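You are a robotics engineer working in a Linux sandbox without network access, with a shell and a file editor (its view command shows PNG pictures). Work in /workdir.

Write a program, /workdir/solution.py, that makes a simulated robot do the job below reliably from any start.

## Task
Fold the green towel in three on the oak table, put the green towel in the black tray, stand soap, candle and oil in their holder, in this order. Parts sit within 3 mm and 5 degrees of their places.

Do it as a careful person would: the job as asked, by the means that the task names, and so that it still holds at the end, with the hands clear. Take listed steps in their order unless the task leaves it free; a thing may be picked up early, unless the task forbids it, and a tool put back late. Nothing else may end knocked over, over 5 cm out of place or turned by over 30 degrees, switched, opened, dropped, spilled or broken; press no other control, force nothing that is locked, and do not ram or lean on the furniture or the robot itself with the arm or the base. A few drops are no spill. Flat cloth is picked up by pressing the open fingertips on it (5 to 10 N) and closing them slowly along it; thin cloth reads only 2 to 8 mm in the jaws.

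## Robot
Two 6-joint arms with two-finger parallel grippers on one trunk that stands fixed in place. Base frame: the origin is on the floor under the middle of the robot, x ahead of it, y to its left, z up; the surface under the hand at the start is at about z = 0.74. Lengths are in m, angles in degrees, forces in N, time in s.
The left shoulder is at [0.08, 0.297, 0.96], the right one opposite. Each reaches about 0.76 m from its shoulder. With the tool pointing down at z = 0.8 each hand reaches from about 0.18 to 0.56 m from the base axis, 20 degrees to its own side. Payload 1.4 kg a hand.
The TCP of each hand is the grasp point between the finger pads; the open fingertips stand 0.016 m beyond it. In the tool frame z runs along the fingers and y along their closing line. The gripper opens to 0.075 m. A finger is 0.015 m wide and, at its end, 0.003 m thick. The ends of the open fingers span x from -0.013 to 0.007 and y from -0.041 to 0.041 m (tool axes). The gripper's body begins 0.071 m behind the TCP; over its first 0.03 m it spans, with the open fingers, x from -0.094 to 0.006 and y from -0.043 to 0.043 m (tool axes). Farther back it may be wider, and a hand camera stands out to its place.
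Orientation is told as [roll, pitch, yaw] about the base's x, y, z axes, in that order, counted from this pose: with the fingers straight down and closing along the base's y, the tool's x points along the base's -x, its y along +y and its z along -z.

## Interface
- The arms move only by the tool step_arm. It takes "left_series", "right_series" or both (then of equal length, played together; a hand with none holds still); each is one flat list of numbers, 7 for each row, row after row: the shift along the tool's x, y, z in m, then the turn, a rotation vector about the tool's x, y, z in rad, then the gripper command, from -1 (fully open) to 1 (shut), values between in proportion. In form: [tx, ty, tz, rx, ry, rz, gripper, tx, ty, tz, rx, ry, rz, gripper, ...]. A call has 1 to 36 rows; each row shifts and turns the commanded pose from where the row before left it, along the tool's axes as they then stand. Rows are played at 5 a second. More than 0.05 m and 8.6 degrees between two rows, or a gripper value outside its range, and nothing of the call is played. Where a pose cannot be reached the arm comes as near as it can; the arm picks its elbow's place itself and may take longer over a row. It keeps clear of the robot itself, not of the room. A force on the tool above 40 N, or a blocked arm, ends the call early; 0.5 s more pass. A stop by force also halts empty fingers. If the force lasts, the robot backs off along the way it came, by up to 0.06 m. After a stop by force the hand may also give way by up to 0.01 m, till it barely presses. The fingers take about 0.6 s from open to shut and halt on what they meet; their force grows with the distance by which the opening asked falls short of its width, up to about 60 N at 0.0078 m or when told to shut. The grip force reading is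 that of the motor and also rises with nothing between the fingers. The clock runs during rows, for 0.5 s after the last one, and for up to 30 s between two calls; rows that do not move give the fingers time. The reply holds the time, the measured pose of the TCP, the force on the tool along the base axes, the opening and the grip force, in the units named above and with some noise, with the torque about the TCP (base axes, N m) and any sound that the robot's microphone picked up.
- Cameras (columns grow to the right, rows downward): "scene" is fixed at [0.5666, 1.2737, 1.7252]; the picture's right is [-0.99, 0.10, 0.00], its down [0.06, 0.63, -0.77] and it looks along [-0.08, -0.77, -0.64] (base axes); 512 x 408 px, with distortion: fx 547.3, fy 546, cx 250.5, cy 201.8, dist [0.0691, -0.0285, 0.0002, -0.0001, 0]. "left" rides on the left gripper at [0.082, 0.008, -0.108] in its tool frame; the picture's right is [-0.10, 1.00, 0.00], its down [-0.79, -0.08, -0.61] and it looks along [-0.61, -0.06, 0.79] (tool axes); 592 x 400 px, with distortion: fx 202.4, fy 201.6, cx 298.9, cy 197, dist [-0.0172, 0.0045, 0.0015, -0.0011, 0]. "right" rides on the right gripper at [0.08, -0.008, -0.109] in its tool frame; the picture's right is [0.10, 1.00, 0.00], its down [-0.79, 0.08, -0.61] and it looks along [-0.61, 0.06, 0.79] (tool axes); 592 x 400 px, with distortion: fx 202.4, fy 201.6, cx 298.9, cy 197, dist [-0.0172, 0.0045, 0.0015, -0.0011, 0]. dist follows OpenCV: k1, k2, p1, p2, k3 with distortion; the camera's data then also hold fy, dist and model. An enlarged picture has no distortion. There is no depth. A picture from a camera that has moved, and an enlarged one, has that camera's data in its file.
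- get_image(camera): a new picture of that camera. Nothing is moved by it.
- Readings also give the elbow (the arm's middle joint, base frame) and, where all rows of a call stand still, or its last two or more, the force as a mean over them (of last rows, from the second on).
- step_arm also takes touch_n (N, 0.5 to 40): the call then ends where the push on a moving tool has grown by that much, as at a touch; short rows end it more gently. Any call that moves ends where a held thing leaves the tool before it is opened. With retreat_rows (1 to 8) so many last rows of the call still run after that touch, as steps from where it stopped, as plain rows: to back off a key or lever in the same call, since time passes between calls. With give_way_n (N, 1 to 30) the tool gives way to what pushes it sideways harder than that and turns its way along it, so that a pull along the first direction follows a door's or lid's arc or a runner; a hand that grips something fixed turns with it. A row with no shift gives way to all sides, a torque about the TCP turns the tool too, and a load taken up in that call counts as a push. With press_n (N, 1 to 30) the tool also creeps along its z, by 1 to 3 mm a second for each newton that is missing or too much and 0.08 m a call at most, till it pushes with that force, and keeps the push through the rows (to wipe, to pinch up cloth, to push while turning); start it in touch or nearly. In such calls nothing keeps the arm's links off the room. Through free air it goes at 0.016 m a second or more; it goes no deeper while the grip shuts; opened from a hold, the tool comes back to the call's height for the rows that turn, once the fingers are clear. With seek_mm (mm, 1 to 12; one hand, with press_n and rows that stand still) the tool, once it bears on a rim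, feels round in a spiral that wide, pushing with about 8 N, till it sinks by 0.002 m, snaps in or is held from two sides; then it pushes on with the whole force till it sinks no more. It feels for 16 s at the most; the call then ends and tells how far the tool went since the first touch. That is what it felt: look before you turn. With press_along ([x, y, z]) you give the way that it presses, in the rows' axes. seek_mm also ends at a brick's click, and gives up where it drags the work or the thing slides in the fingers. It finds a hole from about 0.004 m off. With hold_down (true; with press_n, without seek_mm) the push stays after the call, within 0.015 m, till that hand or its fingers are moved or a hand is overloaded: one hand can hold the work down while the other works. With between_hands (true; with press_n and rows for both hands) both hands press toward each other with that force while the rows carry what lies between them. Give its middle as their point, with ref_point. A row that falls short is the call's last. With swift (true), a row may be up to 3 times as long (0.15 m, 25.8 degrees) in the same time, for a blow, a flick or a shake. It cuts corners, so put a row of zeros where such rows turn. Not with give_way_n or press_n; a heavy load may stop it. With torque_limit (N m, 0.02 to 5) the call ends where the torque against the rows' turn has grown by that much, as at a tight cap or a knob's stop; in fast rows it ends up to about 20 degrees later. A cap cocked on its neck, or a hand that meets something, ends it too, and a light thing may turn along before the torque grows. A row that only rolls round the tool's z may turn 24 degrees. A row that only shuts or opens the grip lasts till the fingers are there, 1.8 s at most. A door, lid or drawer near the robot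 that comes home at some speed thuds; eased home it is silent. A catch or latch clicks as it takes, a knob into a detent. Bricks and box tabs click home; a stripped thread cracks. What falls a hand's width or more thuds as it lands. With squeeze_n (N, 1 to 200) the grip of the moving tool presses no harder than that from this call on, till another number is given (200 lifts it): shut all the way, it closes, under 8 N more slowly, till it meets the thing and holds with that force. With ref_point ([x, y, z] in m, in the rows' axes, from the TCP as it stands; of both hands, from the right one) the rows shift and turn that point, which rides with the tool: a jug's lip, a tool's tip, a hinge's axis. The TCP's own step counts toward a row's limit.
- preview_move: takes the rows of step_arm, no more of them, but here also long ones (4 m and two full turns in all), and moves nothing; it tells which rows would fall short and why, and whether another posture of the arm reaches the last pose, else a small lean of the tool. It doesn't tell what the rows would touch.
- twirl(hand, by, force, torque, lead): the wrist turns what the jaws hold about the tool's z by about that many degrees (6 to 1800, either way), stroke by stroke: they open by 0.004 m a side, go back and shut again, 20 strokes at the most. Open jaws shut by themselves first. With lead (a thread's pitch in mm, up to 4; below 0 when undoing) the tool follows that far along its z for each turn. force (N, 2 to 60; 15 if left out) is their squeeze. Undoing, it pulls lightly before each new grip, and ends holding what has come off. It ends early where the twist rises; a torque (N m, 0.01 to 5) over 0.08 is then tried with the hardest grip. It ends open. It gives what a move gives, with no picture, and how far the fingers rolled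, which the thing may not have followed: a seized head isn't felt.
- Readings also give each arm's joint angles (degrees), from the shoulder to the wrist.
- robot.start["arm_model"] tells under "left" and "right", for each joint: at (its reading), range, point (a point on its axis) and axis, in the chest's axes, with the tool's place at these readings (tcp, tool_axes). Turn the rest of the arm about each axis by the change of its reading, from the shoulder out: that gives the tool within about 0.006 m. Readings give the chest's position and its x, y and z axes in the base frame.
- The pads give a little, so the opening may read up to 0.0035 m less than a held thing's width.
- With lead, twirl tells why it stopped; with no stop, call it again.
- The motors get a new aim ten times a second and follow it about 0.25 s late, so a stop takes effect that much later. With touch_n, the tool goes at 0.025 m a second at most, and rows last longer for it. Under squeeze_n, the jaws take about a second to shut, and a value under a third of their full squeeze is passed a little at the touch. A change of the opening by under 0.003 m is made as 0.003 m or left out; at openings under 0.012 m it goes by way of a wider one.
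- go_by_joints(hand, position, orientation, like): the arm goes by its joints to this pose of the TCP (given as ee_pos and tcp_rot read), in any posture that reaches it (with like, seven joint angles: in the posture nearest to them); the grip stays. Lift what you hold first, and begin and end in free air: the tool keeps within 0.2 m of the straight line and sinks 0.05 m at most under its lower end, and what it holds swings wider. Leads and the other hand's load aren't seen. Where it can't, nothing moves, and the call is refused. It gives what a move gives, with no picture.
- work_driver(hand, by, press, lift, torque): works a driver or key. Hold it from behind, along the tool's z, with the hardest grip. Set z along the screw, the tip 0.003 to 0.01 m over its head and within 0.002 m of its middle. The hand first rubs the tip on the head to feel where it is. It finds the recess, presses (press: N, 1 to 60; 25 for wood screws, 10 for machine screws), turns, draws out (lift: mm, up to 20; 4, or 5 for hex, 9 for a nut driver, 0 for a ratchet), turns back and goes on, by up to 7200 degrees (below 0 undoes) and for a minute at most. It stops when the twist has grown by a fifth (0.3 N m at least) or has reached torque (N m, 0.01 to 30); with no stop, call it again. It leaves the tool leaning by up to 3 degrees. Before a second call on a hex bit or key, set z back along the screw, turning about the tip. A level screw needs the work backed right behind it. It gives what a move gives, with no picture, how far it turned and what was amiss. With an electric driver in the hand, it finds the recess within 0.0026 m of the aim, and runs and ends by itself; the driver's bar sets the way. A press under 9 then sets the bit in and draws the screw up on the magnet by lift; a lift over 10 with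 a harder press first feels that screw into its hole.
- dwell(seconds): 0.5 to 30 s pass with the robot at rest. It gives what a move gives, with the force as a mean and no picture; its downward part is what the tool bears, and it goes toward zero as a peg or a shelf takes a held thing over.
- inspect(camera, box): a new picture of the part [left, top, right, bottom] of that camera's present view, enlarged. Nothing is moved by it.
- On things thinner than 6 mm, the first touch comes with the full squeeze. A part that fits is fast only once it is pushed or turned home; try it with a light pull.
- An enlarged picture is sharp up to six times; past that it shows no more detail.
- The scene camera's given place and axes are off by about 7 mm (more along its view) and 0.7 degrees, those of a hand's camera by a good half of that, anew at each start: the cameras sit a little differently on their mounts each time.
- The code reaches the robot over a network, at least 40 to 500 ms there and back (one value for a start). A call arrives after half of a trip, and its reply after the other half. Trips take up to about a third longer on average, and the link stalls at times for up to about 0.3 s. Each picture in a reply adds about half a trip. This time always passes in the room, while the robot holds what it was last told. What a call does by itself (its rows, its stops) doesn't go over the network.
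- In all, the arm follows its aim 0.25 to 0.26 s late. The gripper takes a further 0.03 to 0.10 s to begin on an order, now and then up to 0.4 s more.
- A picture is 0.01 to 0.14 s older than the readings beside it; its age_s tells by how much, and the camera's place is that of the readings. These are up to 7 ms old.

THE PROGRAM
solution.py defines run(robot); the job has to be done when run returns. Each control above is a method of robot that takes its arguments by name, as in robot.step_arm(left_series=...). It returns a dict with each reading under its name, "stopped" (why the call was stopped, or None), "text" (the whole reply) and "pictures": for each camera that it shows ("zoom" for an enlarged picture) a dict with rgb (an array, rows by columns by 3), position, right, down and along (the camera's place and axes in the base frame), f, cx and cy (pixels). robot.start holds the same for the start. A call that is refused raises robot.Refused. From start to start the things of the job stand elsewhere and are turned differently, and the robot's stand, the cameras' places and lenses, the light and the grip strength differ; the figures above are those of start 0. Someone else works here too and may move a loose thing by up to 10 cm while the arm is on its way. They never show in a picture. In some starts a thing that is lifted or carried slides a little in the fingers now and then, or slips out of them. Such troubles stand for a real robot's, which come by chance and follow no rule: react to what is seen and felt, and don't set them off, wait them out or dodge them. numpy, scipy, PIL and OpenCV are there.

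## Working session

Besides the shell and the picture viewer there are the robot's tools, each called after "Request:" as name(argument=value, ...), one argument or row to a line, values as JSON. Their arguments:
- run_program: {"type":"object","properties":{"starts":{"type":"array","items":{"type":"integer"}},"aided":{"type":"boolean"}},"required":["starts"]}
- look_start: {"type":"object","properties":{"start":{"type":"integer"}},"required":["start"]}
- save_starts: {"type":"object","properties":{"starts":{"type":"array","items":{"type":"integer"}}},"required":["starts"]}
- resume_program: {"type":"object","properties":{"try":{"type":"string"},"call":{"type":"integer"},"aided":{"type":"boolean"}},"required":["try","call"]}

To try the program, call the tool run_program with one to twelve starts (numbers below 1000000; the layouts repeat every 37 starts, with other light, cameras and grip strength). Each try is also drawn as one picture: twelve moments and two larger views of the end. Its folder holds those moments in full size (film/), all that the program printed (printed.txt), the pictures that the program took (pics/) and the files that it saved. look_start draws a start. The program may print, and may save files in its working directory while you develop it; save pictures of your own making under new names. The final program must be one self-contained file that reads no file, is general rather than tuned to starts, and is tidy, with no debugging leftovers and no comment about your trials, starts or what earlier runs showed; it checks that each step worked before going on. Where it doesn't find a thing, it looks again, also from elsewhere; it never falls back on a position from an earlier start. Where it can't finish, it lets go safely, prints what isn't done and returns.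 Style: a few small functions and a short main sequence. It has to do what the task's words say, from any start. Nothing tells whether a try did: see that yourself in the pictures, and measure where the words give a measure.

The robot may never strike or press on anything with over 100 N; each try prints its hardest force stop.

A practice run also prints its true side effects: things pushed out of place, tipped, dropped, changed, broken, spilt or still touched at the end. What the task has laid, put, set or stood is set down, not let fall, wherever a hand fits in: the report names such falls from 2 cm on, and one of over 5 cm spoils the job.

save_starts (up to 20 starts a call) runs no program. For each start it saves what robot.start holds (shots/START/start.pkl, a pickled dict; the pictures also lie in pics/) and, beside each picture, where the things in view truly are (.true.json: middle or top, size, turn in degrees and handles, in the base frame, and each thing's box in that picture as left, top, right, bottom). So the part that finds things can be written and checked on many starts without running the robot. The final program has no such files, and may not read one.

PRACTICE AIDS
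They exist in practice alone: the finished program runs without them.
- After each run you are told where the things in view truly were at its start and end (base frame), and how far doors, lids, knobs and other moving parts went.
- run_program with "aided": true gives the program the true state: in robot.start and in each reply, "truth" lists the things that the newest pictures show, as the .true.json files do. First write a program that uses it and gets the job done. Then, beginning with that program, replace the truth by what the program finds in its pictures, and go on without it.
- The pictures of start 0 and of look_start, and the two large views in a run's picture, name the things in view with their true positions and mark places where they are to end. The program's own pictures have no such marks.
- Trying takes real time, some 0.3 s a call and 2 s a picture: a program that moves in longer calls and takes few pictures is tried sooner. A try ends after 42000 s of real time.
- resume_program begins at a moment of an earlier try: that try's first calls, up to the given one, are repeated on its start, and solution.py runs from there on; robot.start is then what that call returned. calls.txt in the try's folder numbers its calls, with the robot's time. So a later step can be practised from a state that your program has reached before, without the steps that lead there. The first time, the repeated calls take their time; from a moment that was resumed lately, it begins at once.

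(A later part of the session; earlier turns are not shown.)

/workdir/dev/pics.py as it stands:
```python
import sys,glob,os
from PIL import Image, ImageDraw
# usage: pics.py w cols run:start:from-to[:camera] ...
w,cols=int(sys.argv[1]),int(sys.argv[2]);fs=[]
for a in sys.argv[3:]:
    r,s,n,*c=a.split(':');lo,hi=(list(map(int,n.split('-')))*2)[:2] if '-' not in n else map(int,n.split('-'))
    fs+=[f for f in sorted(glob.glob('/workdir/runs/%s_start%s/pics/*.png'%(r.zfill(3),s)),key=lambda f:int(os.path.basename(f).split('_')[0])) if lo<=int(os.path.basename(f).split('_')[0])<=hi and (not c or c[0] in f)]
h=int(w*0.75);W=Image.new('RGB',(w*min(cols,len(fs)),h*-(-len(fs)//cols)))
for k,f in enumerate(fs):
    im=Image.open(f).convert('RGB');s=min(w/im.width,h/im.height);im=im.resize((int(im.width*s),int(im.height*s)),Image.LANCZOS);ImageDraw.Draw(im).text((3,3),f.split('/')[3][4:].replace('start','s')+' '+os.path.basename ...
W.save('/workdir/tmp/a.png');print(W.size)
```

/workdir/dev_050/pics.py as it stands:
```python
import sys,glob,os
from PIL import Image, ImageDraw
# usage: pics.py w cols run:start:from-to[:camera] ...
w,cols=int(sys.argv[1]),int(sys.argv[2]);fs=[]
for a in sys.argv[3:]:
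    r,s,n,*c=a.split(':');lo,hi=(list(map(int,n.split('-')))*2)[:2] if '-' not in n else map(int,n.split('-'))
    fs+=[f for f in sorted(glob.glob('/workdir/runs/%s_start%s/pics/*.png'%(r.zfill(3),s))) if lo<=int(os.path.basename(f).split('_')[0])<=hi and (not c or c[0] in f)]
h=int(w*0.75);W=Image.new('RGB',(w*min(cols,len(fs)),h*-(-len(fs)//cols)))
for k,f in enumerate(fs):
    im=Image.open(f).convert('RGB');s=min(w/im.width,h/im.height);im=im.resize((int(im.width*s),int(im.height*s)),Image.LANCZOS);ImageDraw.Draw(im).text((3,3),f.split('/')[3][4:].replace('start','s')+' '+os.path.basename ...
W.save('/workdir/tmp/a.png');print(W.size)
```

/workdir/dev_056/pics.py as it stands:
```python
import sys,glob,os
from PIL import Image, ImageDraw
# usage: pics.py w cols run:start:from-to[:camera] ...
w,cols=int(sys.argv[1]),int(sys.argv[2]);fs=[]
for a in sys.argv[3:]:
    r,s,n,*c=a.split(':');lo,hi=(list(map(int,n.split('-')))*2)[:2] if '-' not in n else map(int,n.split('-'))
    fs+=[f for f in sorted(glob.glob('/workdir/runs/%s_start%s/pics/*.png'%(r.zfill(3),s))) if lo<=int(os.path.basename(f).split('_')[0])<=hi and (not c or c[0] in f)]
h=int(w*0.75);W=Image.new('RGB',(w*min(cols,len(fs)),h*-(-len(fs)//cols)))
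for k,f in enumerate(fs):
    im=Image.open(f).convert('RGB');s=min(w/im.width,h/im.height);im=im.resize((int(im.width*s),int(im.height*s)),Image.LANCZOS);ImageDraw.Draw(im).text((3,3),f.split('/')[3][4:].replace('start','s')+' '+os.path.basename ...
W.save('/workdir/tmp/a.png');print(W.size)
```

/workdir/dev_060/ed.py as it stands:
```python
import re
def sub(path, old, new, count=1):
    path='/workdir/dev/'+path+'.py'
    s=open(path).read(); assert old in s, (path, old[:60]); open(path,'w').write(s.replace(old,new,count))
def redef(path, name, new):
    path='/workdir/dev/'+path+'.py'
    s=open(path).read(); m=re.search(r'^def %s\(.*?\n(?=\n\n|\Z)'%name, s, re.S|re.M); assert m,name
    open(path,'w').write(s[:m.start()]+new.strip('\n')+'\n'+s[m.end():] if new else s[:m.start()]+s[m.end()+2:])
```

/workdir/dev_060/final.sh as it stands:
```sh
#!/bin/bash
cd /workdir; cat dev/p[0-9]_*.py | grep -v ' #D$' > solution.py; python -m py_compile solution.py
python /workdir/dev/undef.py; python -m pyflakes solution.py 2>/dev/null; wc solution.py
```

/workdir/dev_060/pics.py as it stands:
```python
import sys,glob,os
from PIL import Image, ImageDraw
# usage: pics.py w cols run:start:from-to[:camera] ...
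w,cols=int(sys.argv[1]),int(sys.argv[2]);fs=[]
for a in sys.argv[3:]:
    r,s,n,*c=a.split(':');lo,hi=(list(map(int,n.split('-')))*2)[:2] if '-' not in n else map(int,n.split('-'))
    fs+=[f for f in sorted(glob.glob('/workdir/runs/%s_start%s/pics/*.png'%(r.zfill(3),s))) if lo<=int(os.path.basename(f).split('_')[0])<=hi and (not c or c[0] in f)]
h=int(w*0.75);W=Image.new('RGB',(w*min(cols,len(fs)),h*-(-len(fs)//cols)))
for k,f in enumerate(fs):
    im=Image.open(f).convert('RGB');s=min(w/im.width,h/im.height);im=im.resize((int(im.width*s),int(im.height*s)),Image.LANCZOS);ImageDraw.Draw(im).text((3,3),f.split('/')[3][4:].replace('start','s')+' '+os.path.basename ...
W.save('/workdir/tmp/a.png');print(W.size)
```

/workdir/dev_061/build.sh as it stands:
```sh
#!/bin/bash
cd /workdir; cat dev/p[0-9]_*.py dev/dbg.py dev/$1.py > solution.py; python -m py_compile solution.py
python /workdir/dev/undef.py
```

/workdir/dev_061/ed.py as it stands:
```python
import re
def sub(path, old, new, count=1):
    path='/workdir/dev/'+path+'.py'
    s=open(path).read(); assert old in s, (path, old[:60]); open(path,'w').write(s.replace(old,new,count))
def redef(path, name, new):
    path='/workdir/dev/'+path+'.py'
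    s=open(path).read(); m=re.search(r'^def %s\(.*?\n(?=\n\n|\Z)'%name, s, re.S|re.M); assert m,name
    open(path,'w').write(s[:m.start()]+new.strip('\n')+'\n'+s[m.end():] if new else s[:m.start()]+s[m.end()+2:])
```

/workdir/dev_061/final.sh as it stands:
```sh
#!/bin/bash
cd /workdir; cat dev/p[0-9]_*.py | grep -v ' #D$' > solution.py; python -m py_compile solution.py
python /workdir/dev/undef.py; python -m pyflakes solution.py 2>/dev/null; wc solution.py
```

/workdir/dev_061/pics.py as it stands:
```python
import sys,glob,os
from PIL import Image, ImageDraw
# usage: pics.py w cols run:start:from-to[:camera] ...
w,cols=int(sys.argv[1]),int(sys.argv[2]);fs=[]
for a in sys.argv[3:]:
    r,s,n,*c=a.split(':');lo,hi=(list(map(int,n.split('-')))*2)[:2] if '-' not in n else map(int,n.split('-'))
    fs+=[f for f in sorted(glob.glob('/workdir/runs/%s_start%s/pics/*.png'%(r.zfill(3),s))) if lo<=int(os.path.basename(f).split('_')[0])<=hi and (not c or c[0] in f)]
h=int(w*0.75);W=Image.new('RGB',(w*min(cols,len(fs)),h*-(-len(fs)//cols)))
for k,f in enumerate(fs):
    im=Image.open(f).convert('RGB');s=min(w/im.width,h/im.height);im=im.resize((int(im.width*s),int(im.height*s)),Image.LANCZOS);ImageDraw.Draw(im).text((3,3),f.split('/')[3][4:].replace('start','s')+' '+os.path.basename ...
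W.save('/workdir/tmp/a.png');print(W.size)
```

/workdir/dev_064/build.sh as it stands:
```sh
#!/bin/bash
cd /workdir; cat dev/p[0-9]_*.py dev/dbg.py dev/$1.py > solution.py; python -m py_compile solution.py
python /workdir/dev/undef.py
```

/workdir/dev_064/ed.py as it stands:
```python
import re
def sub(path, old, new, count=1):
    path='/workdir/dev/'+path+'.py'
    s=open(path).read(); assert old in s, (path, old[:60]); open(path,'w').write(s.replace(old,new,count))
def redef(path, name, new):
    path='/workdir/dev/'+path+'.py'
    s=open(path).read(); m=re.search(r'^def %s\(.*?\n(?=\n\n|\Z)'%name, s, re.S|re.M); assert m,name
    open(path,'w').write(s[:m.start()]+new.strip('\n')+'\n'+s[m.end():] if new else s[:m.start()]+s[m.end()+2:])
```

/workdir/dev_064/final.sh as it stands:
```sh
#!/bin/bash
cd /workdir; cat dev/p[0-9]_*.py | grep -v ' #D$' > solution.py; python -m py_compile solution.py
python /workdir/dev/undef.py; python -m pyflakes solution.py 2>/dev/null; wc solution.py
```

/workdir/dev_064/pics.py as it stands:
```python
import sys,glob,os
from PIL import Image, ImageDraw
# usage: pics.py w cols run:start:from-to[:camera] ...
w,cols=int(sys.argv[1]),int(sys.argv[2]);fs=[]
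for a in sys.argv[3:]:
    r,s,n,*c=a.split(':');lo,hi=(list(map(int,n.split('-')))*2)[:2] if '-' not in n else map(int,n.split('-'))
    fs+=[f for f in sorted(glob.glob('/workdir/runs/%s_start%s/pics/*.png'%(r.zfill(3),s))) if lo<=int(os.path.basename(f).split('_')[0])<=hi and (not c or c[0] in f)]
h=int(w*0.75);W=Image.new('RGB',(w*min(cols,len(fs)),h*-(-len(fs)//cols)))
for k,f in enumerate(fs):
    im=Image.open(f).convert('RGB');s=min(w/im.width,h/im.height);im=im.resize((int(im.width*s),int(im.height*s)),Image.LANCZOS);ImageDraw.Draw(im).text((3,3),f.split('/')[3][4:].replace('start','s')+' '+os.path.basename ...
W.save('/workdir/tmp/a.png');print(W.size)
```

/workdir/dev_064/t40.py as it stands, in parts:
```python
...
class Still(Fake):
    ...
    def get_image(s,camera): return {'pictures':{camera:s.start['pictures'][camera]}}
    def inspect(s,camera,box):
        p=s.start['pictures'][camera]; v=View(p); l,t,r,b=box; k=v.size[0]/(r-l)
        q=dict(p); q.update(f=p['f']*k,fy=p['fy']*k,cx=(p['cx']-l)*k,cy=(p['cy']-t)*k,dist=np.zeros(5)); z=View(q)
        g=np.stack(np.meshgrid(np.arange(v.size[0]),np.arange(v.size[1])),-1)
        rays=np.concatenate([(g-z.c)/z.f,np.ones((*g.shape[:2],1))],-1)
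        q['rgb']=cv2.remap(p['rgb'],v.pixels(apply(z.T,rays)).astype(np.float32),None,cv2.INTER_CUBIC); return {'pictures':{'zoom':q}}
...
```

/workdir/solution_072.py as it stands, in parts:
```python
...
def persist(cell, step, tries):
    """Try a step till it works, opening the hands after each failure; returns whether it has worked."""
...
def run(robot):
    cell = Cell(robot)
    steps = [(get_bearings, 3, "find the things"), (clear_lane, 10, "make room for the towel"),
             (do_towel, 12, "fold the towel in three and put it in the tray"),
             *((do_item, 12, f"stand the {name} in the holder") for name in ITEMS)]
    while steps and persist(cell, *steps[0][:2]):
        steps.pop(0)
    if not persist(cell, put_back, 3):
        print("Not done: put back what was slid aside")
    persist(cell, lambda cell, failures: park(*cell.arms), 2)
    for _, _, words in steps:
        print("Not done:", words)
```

View /workdir/tmp/a.png

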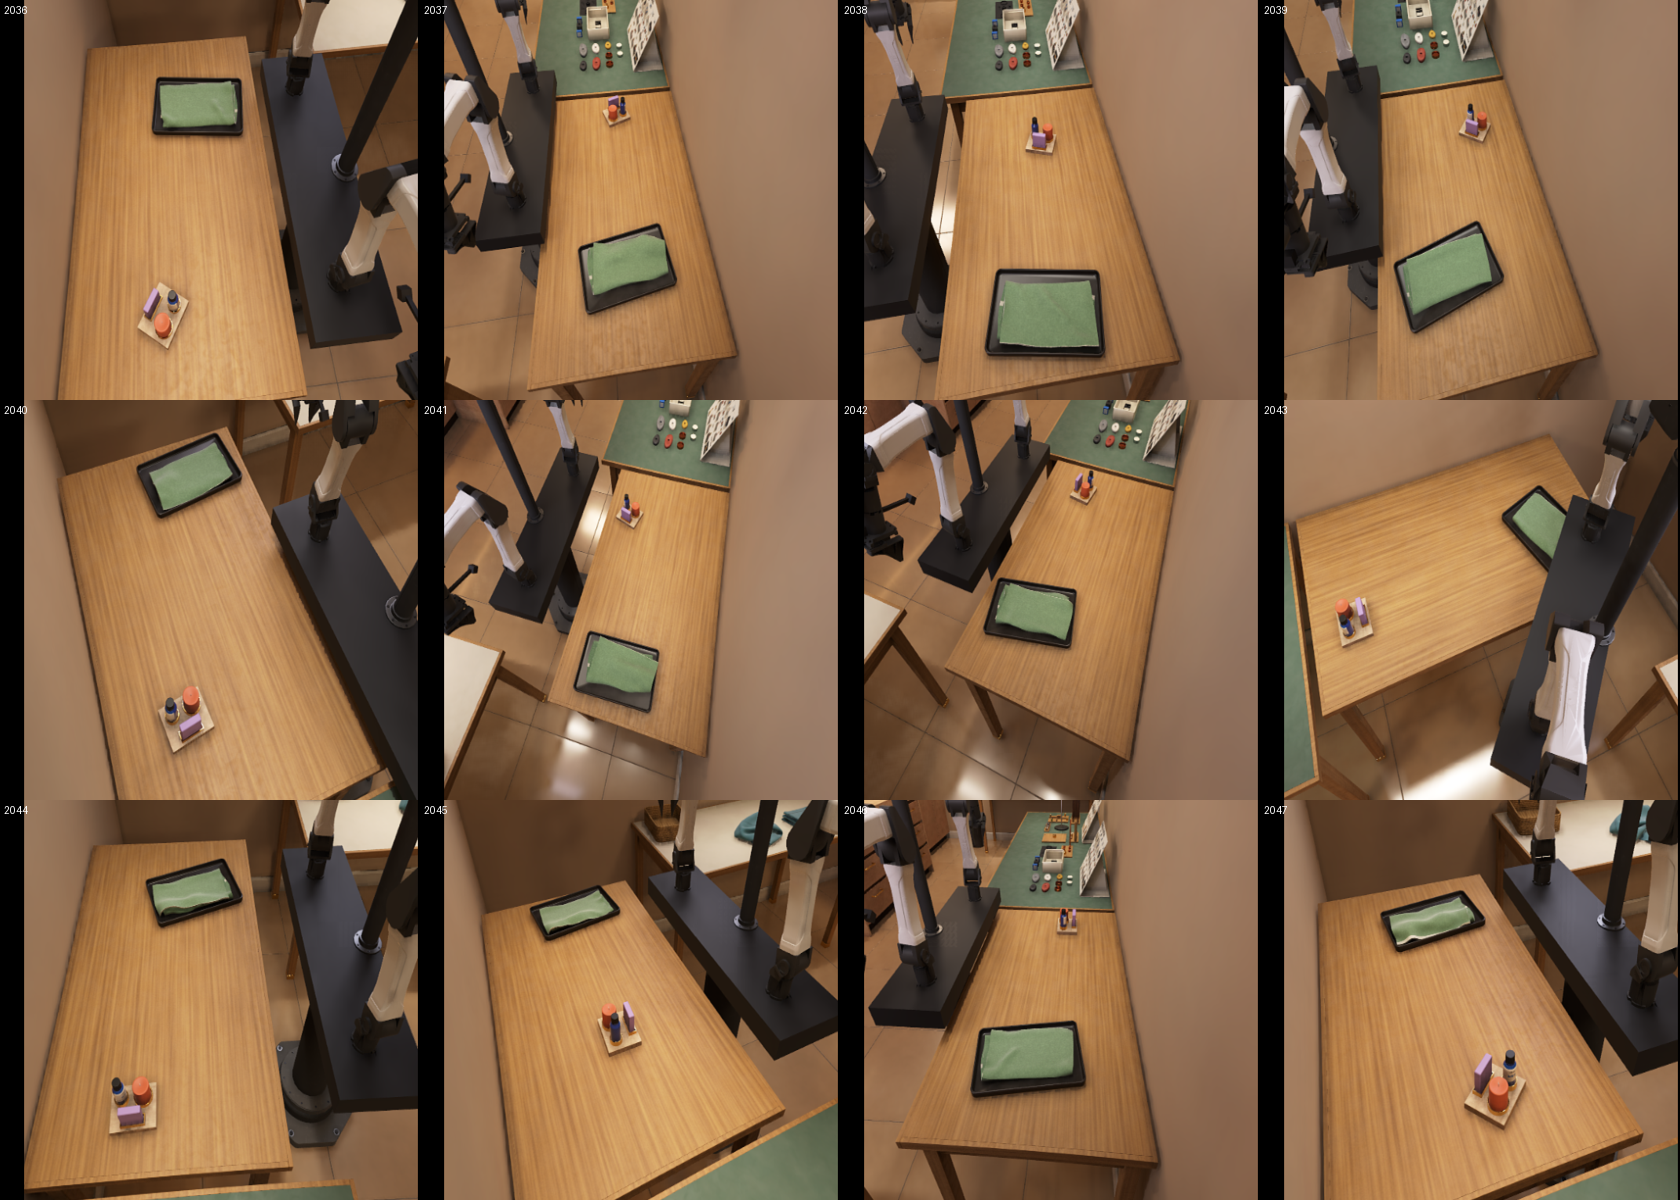

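```bash
cd /workdir
grep -n "open(\|pickle\|truth\|log(\|#D\|import \|print(" solution.py | cut -c1-150; grep -n "#" solution.py | grep -v "# ----" | cut -c1-160
python - <<'EOF'
import glob,os
from PIL import Image, ImageDraw
fs=[]
for s in (2041,2047):
    ps=sorted(glob.glob('/workdir/runs/073_start%d/pics/*.png'%s),key=lambda f:int(os.path.basename(f).split('_')[0]))
    n=[os.path.basename(f).split('_')[1][:-4] for f in ps]
    i=[i for i in range(len(n)) if n[i:i+9]==['right','scene','zoom','right','scene','zoom','scene','zoom','zoom']]
    fs+=[ps[i[-1]+3],ps[i[-1]+5]] if i else []
W=Image.new('RGB',(330*len(fs),260))
for k,f in enumerate(fs):
    im=Image.open(f).convert('RGB'); im.thumbnail((330,260)); ImageDraw.Draw(im).text((3,3),f.split('start')[1],fill=(255,255,0)); W.paste(im,(330*k,0))
W.save('/workdir/tmp/a.png')
EOF
ls runs/073_start2043/pics/*.png | xargs -n1 basename | sed 's/.png//; s/_\(.\).*/\1/' | tr '\n' ' '
```

```text
2:from collections import namedtuple
3:from contextlib import suppress
4:from functools import cached_property, lru_cache
5:from itertools import chain, permutations, product
7:import cv2
8:import numpy as np
9:from scipy import ndimage, optimize
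10:from scipy.spatial import ConvexHull, distance
11:from scipy.spatial.transform import Rotation
225:                "towel": lambda: (h > 38) & (h < 170) & (np.log(cv2.merge(self.smooth) + 0.02) @ [-0.62, 1, -0.38] > 0.06),
2070:    old, new = (shown * np.minimum(np.linalg.norm(np.gradient(np.log(cv2.merge(view.smooth) + 0.05), axis=(0, 1)), axis=(0, 3)), 0.12)
2317:            print("Trouble:", trouble)
2330:        print("Not done: put back what was slid aside")
2333:        print("Not done:", words)
1629:# Ways of the fingertips, as pairs of distance along the lane or the tray, and height.
000l 000r 000s 002s 003s 004z 005z 006z 007z 008z 011l 013l 015l 018l 020l 023l 026l 028l 031l 033l 038r 040r 043r 045r 048r 050r 052r 055r 057r 060r 062s 063s 064z 065z 066z 067z 068z 069s 071r 072s 073z 077l 078z 092s 094r 095s 096z 103s 105r 106s 107z 109r 117l 118s 119z 121l 138r 139s 140z 142r 159l 160r 161s 162z 170l 171r 172s 173z 178l 179r 180s 181z 183s 184z 201s 203r 204s 205z 207s 208z 210r 217s 218z 224r 225s 226z 228s 229z 230z 231z 232z 234l 235z 246l 247z 256s 257z 259l 260z 264l 267l 268l 269z 278l 279z 281s 282z 283z 284z 286l 287z 291l 294l 295l 296z 304l 305z 307s 308z 309z 311l 312z 316l 319l 320l 321z 333l 334z 336s 337z 348s 349z 361s 362z 363s 364z 376s 377z 
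```

View /workdir/tmp/a.png

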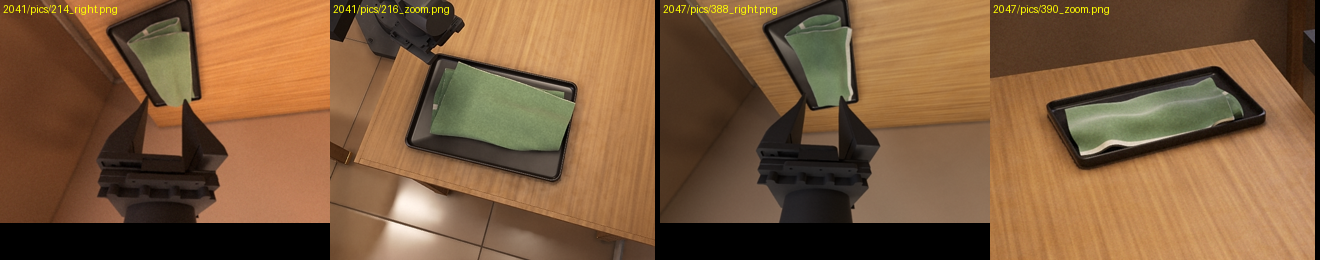

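```bash
cd /workdir; tail -46 runs/073_start2043/calls.txt | awk '{printf "%s:%s:%s ", $1,$2,substr($4,1,4)}'; echo; ls runs/073_start2043/film | tr '\n' ' '; python dev/pics.py 330 4 73:2043:337 73:2043:349 73:2043:362 73:2043:376
```

```text
301:551.8:step 302:551.9:get_ 303:552.1:insp 304:556.8:step 305:556.9:get_ 306:557.1:insp 307:561.0:step 308:562.2:step 309:563.5:step 310:564.7:step 311:566.1:step 312:568.1:step 313:570.0:step 314:571.6:step 315:575.2:step 316:576.1:step 317:576.2:get_ 318:576.3:insp 319:580.4:step 320:581.5:step 321:582.8:step 322:584.0:step 323:585.5:step 324:586.9:step 325:588.1:step 326:589.4:step 327:590.6:step 328:592.0:step 329:595.3:step 330:595.4:get_ 331:595.6:insp 332:595.8:get_ 333:596.7:insp 334:601.7:step 335:603.0:step 336:604.4:step 337:605.8:step 338:607.5:step 339:608.9:step 340:610.4:step 341:611.8:step 342:613.2:step 343:614.6:step 344:619.9:step 345:620.0:get_ 346:620.9:insp 
00_0s.png 01_34s.png 02_97s.png 03_133s.png 04_195s.png 05_260s.png 06_340s.png 07_392s.png 08_474s.png 09_517s.png 10_595s.png 11_621s.png (1320, 247)
```

View /workdir/tmp/a.png

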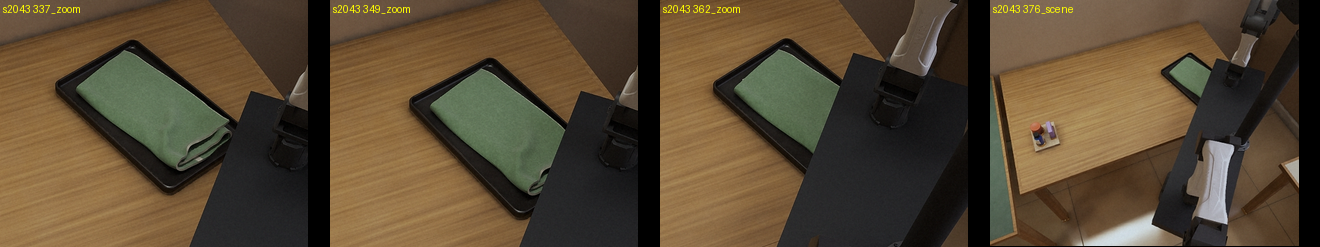

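```bash
cd /workdir; cat dev/x20.py; dev/build.sh x20
```

```text
def experiment(robot):
    cell = quick_cell(robot)
    if persist(cell, clear_lane, 4) and persist(cell, do_towel, 10):
        save_state(cell, 'towel')
        while len(cell.seated) < 3 and persist(cell, do_item, 5): pass
    save_state(cell, 'filled'); persist(cell, put_back, 3)
    park(*cell.arms); cell.scene.look()
    log('RESULT', [true_in_holder(cell, cell.things[n]) for n in ITEMS], pack_truth(cell), in_tray(cell))
```

Request:
run_program(
  starts=[2043],
  aided=true,
)

```text
start 2043: the program ran to its end; ended at 655 s after 398 calls; force stops 0; side effects: none; picture: runs/074_start2043/film.png
truly, at the start (base frame, m): green towel middle [0.514, -0.101, 0.768], its own corners [[0.476, 0.019, 0.748], [0.55, -0.053, 0.743], [0.563, -0.238, 0.743], [0.589, -0.06, 0.743]], 19% lying open; oak table top [0.534, -0.152, 0.74], turned 45.0 degrees; guest tray top [0.209, -0.346, 0.745], turned -117.0 degrees; stone holder middle [0.771, 0.251, 0.755], turned 135.0 degrees; guest soap middle [0.642, 0.251, 0.77], turned 148.0 degrees; votive candle middle [0.506, 0.114, 0.767], turned -49.0 degrees; bath oil middle [0.453, 0.194, 0.782], turned 94.0 degrees; black tray middle [0.209, -0.346, 0.751], turned -117.0 degrees
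truly, at the end (base frame, m): green towel middle [0.198, -0.351, 0.755], its own corners [[0.101, -0.231, 0.758], [0.354, -0.378, 0.748], [0.316, -0.485, 0.761], [0.046, -0.368, 0.766]], 37% lying open; oak table top [0.534, -0.152, 0.74], turned 45.0 degrees; guest tray top [0.207, -0.347, 0.745], turned -117.0 degrees; stone holder middle [0.764, 0.255, 0.755], turned 135.0 degrees; guest soap middle [0.738, 0.23, 0.786], turned 135.0 degrees; votive candle middle [0.798, 0.249, 0.783], turned 61.0 degrees; bath oil middle [0.755, 0.293, 0.798], turned 132.0 degrees; black tray middle [0.207, -0.347, 0.751], turned -117.0 degrees
```

```bash
cd /workdir; sed -n '/STATE filled/,$p' runs/074_start2043/log.txt | cut -c1-260 | head -36; echo; grep -l "FAILED.*shove" runs/*/log.txt; grep -h "FAILED.*shove" runs/*/log.txt | cut -c1-160 | sort | uniq -c
```

```text
STATE filled call 362
TRAYFIT 0.95 [-0.001 -0.   ]
AWAY tray [ 0.131 -0.065] 0.09618097985570154 [-3.3 -0.2  0.   0. ]
  #365 t=611/882 R16 [ 0.514 -0.493  0.801] w75.0 F[ 0 -1  2]    
  #366 t=612/883 R3 [ 0.516 -0.49   0.77 ] w75.0 F[-7  3  1]    
  #367 t=613/884 R2 [ 0.516 -0.49   0.769] w75.0 F[ 4 -2 -1]    
  #369 t=615/888 R5 [ 0.505 -0.483  0.77 ] w75.0 F[ 4 -3  2]    
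STROKE 12.8 2.7 [-4.4 10.4]
  #370 t=616/893 R4 [ 0.483 -0.478  0.767] w75.0 F[-3  2  2]    
STROKE 10.9 0.7 [-4.8  5.5]
  #371 t=618/897 R4 [ 0.467 -0.474  0.768] w75.0 F[ 7 -3 -1]    
STROKE 11.5 0.2 [ 0.6 -0.2]
  #372 t=619/902 R5 [ 0.442 -0.464  0.768] w75.0 F[2 0 0]    
STROKE 11.8 0.2 [-2.2 -0.7]
  #373 t=621/906 R4 [ 0.424 -0.454  0.768] w75.0 F[ 3 -2  1]    
STROKE 11.9 0.2 [ 1.2 -1.3]
  #374 t=622/911 R5 [ 0.401 -0.442  0.768] w75.0 F[ 4 -2  0]    
STROKE 11.9 0.3 [0.1 0.2]
  #375 t=624/914 R5 [ 0.377 -0.43   0.768] w75.0 F[ 4 -2 -1]    
STROKE 12.6 0.5 [-1.6  2.1]
SHOVE tray [-0.131  0.065] [10, 2, 0, 0, 0, 0, 0, 0] -28
  #377 t=626/916 R4 [ 0.379 -0.432  0.805] w75.0 F[-1  1 -2]    
  #378 t=629/918 R13 [ 0.02  -0.555  1.032] w75.0 F[ 0 -2  1]    
TRAYFIT 0.96 [-0.003 -0.003]
AWAY tray [0. 0.] 0.0 [0.2 1.4 0.  0. ]
find holder scene 0.9 1.0
AWAY holder [-0.115  0.013] 4.52430630333583 [ 0.5  0.4  0.  -0.2]
  #383 t=635/924 L20 [0.569 0.266 0.804] w74.6 F[-1  0  2]    
  #384 t=637/924 L3 [0.57  0.269 0.767] w74.6 F[-1  0  1]    
  #386 t=638/925 L4 [0.589 0.266 0.768] w74.6 F[-3  0  1]    
STROKE 13.6 0.3 [ 0.2 -0.5]
  #387 t=640/926 L4 [0.604 0.264 0.768] w74.8 F[-7  1  6]    
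STROKE 13.1 -1.1 [-4.2  0.3]
  #388 t=641/928 L4 [0.627 0.261 0.768] w74.8 F[-7  0  6]    
STROKE 13.1 -0.1 [-0.3  0.5]
  #389 t=642/929 L4 [0.646 0.259 0.768] w74.8 F[-8  2  6]    

runs/051_start304/log.txt
runs/051_start45/log.txt
runs/051_start8/log.txt
runs/052_start119/log.txt
runs/052_start156/log.txt
runs/052_start304/log.txt
runs/052_start82/log.txt
runs/053_start119/log.txt
runs/053_start156/log.txt
runs/053_start8/log.txt
runs/053_start82/log.txt
runs/054_start82/log.txt
      1 FAILED a hand did not get where it was sent ['put_back', 'shove', 'move']
      1 FAILED a move was stopped: stopped in row 1 (right hand): the arm was blocked (forearm on something outside); the commanded pose is now the measured one ['put_b
      1 FAILED a move was stopped: stopped in row 14 (left hand): the force on the tool passed its limit at 43 N (the readings are from after the stop); the commanded p
      1 FAILED a move was stopped: stopped in row 14 (left hand): the force on the tool passed its limit at 46 N (the readings are from after the stop); the commanded p
      1 FAILED a move was stopped: stopped in row 15 (left hand): the force on the tool passed its limit at 43 N (the readings are from after the stop); the commanded p
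      1 FAILED a move was stopped: stopped in row 15 (left hand): the force on the tool passed its limit at 44 N (the readings are from after the stop); the commanded p
      1 FAILED a move was stopped: stopped in row 17 (right hand): the arm was blocked (forearm on something outside); the commanded pose is now the measured one ['put_
      2 FAILED a move was stopped: stopped in row 17 (right hand): the arm was blocked; the commanded pose is now the measured one ['put_back', 'shove', 'travel', 'move
      1 FAILED a move was stopped: stopped in row 17 (right hand): the force on the tool passed its limit at 40 N (the readings are from after the stop); the commanded 
      1 FAILED a move was stopped: stopped in row 2 (right hand): the arm was blocked; the commanded pose is now the measured one ['put_back', 'shove', 'settle', 'move'
      1 FAILED a move was stopped: stopped in row 2 (right hand): the force on the tool passed its limit at 40 N (the readings are from after the stop); the commanded p
      1 FAILED a move was stopped: stopped in row 3 (left hand): the force on the tool passed its limit at 42 N (the readings are from after the stop); the commanded po
      1 FAILED a move was stopped: stopped in row 4 (left hand): the force on the tool passed its limit at 44 N (the readings are from after the stop); the commanded po
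      1 FAILED a move was stopped: stopped in row 4 (left hand): the force on the tool passed its limit at 45 N (the readings are from after the stop); the commanded po
      1 FAILED a move was stopped: stopped in row 4 (left hand): the force on the tool passed its limit at 50 N (the readings are from after the stop); the commanded po
      2 FAILED a move was stopped: stopped in row 5 (left hand): the force on the tool passed its limit at 40 N (the readings are from after the stop); the commanded po
      1 FAILED a move was stopped: stopped in row 5 (left hand): the force on the tool passed its limit at 49 N (the readings are from after the stop); the commanded po
      1 FAILED a move was stopped: stopped in row 5 (left hand): the force on the tool passed its limit at 52 N (the readings are from after the stop); the commanded po
      1 FAILED a move was stopped: stopped in row 6 (left hand): the force on the tool passed its limit at 45 N (the readings are from after the stop); the commanded po
      2 FAILED a move was stopped: stopped in row 7 (left hand): the force on the tool passed its limit at 40 N (the readings are from after the stop); the commanded po
      1 FAILED a move was stopped: stopped in row 7 (left hand): the force on the tool passed its limit at 43 N (the readings are from after the stop); the commanded po
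      1 FAILED a move was stopped: stopped in row 7 (left hand): the force on the tool passed its limit at 47 N (the readings are from after the stop); the commanded po
      1 FAILED a move was stopped: stopped in row 8 (left hand): the force on the tool passed its limit at 50 N (the readings are from after the stop); the commanded po
      1 FAILED a move was stopped: stopped in row 9 (left hand): the force on the tool passed its limit at 45 N (the readings are from after the stop); the commanded po
      3 FAILED a thing that is to be pushed is out of reach ['put_back', 'shove', 'pushing_pose']
```

```bash
cd /workdir; cat > solution.py <<'EOF'
def run(robot):
    print("\n".join(l for l in robot.start["text"].split("\n") if not l.startswith(("left", "chest"))))
    robot.get_image(camera="right")
    robot.inspect(camera="scene", box=[230, 20, 430, 180])
EOF
```

```text
(no output)
```

Request:
resume_program(
  try="073_start2043",
  call=312,
  aided=true,
)

```text
start 2043: the program ran to its end; ended at 569 s after 2 calls; force stops 0; side effects: guest tray is still touched; picture: runs/075_start2043/film.png
truly, at the start (base frame, m): green towel middle [0.514, -0.101, 0.768], its own corners [[0.476, 0.019, 0.748], [0.55, -0.053, 0.743], [0.563, -0.238, 0.743], [0.589, -0.06, 0.743]], 19% lying open; oak table top [0.534, -0.152, 0.74], turned 45.0 degrees; guest tray top [0.209, -0.346, 0.745], turned -117.0 degrees; stone holder middle [0.771, 0.251, 0.755], turned 135.0 degrees; guest soap middle [0.642, 0.251, 0.77], turned 148.0 degrees; votive candle middle [0.506, 0.114, 0.767], turned -49.0 degrees; bath oil middle [0.453, 0.194, 0.782], turned 94.0 degrees; black tray middle [0.209, -0.346, 0.751], turned -117.0 degrees
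truly, at the end (base frame, m): green towel middle [0.338, -0.413, 0.754], its own corners [[0.246, -0.285, 0.762], [0.498, -0.435, 0.753], [0.453, -0.549, 0.756], [0.185, -0.424, 0.775]], 36% lying open; oak table top [0.534, -0.152, 0.74], turned 45.0 degrees; guest tray top [0.344, -0.406, 0.745], turned -119.0 degrees; stone holder middle [0.659, 0.261, 0.755], turned 133.0 degrees; guest soap middle [0.634, 0.236, 0.786], turned 133.0 degrees; votive candle middle [0.694, 0.254, 0.783], turned 42.0 degrees; bath oil middle [0.652, 0.299, 0.798], turned 129.0 degrees; black tray middle [0.344, -0.406, 0.751], turned -119.0 degrees
time: 568.1
right_ee_pos: [0.5013, -0.4807, 0.7695]
right_tcp_rot: [0.5, -11.8, -27.3]
right_ft_force: [14.3, -0.8, 28.9]
right_wrist_torque: [-0.95, 0.49, 0.35]
right_grip_width: 0.0744
right_grip_force: 0.1
right_joint angles: [-22.5, 55.4, 0.0, 70.7, 42.1, 90.5, 4.7]
right_elbow: [0.2788, -0.3909, 1.11]
right joints allow a turn about the tool's z of: [110.0, -130.0]
```

```bash
cd /workdir/dev; python - <<'EOF'
from ed import *
sub('p9_main','(get_bearings, 3,','(get_bearings, 5,')
sub('p9_main','persist(cell, put_back, 3)','persist(cell, put_back, 7)')
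EOF
./final.sh; cd /workdir; diff solution.py solution_072.py; cp solution.py solution_076.py; mkdir -p dev_076; cp dev/p[0-9]_*.py dev_076/
```

```text
  2333  14446 112780 solution.py
2324c2324
<     steps = [(get_bearings, 5, "find the things"), (clear_lane, 10, "make room for the towel"),
---
>     steps = [(get_bearings, 3, "find the things"), (clear_lane, 10, "make room for the towel"),
2329c2329
<     if not persist(cell, put_back, 7):
---
>     if not persist(cell, put_back, 3):
```

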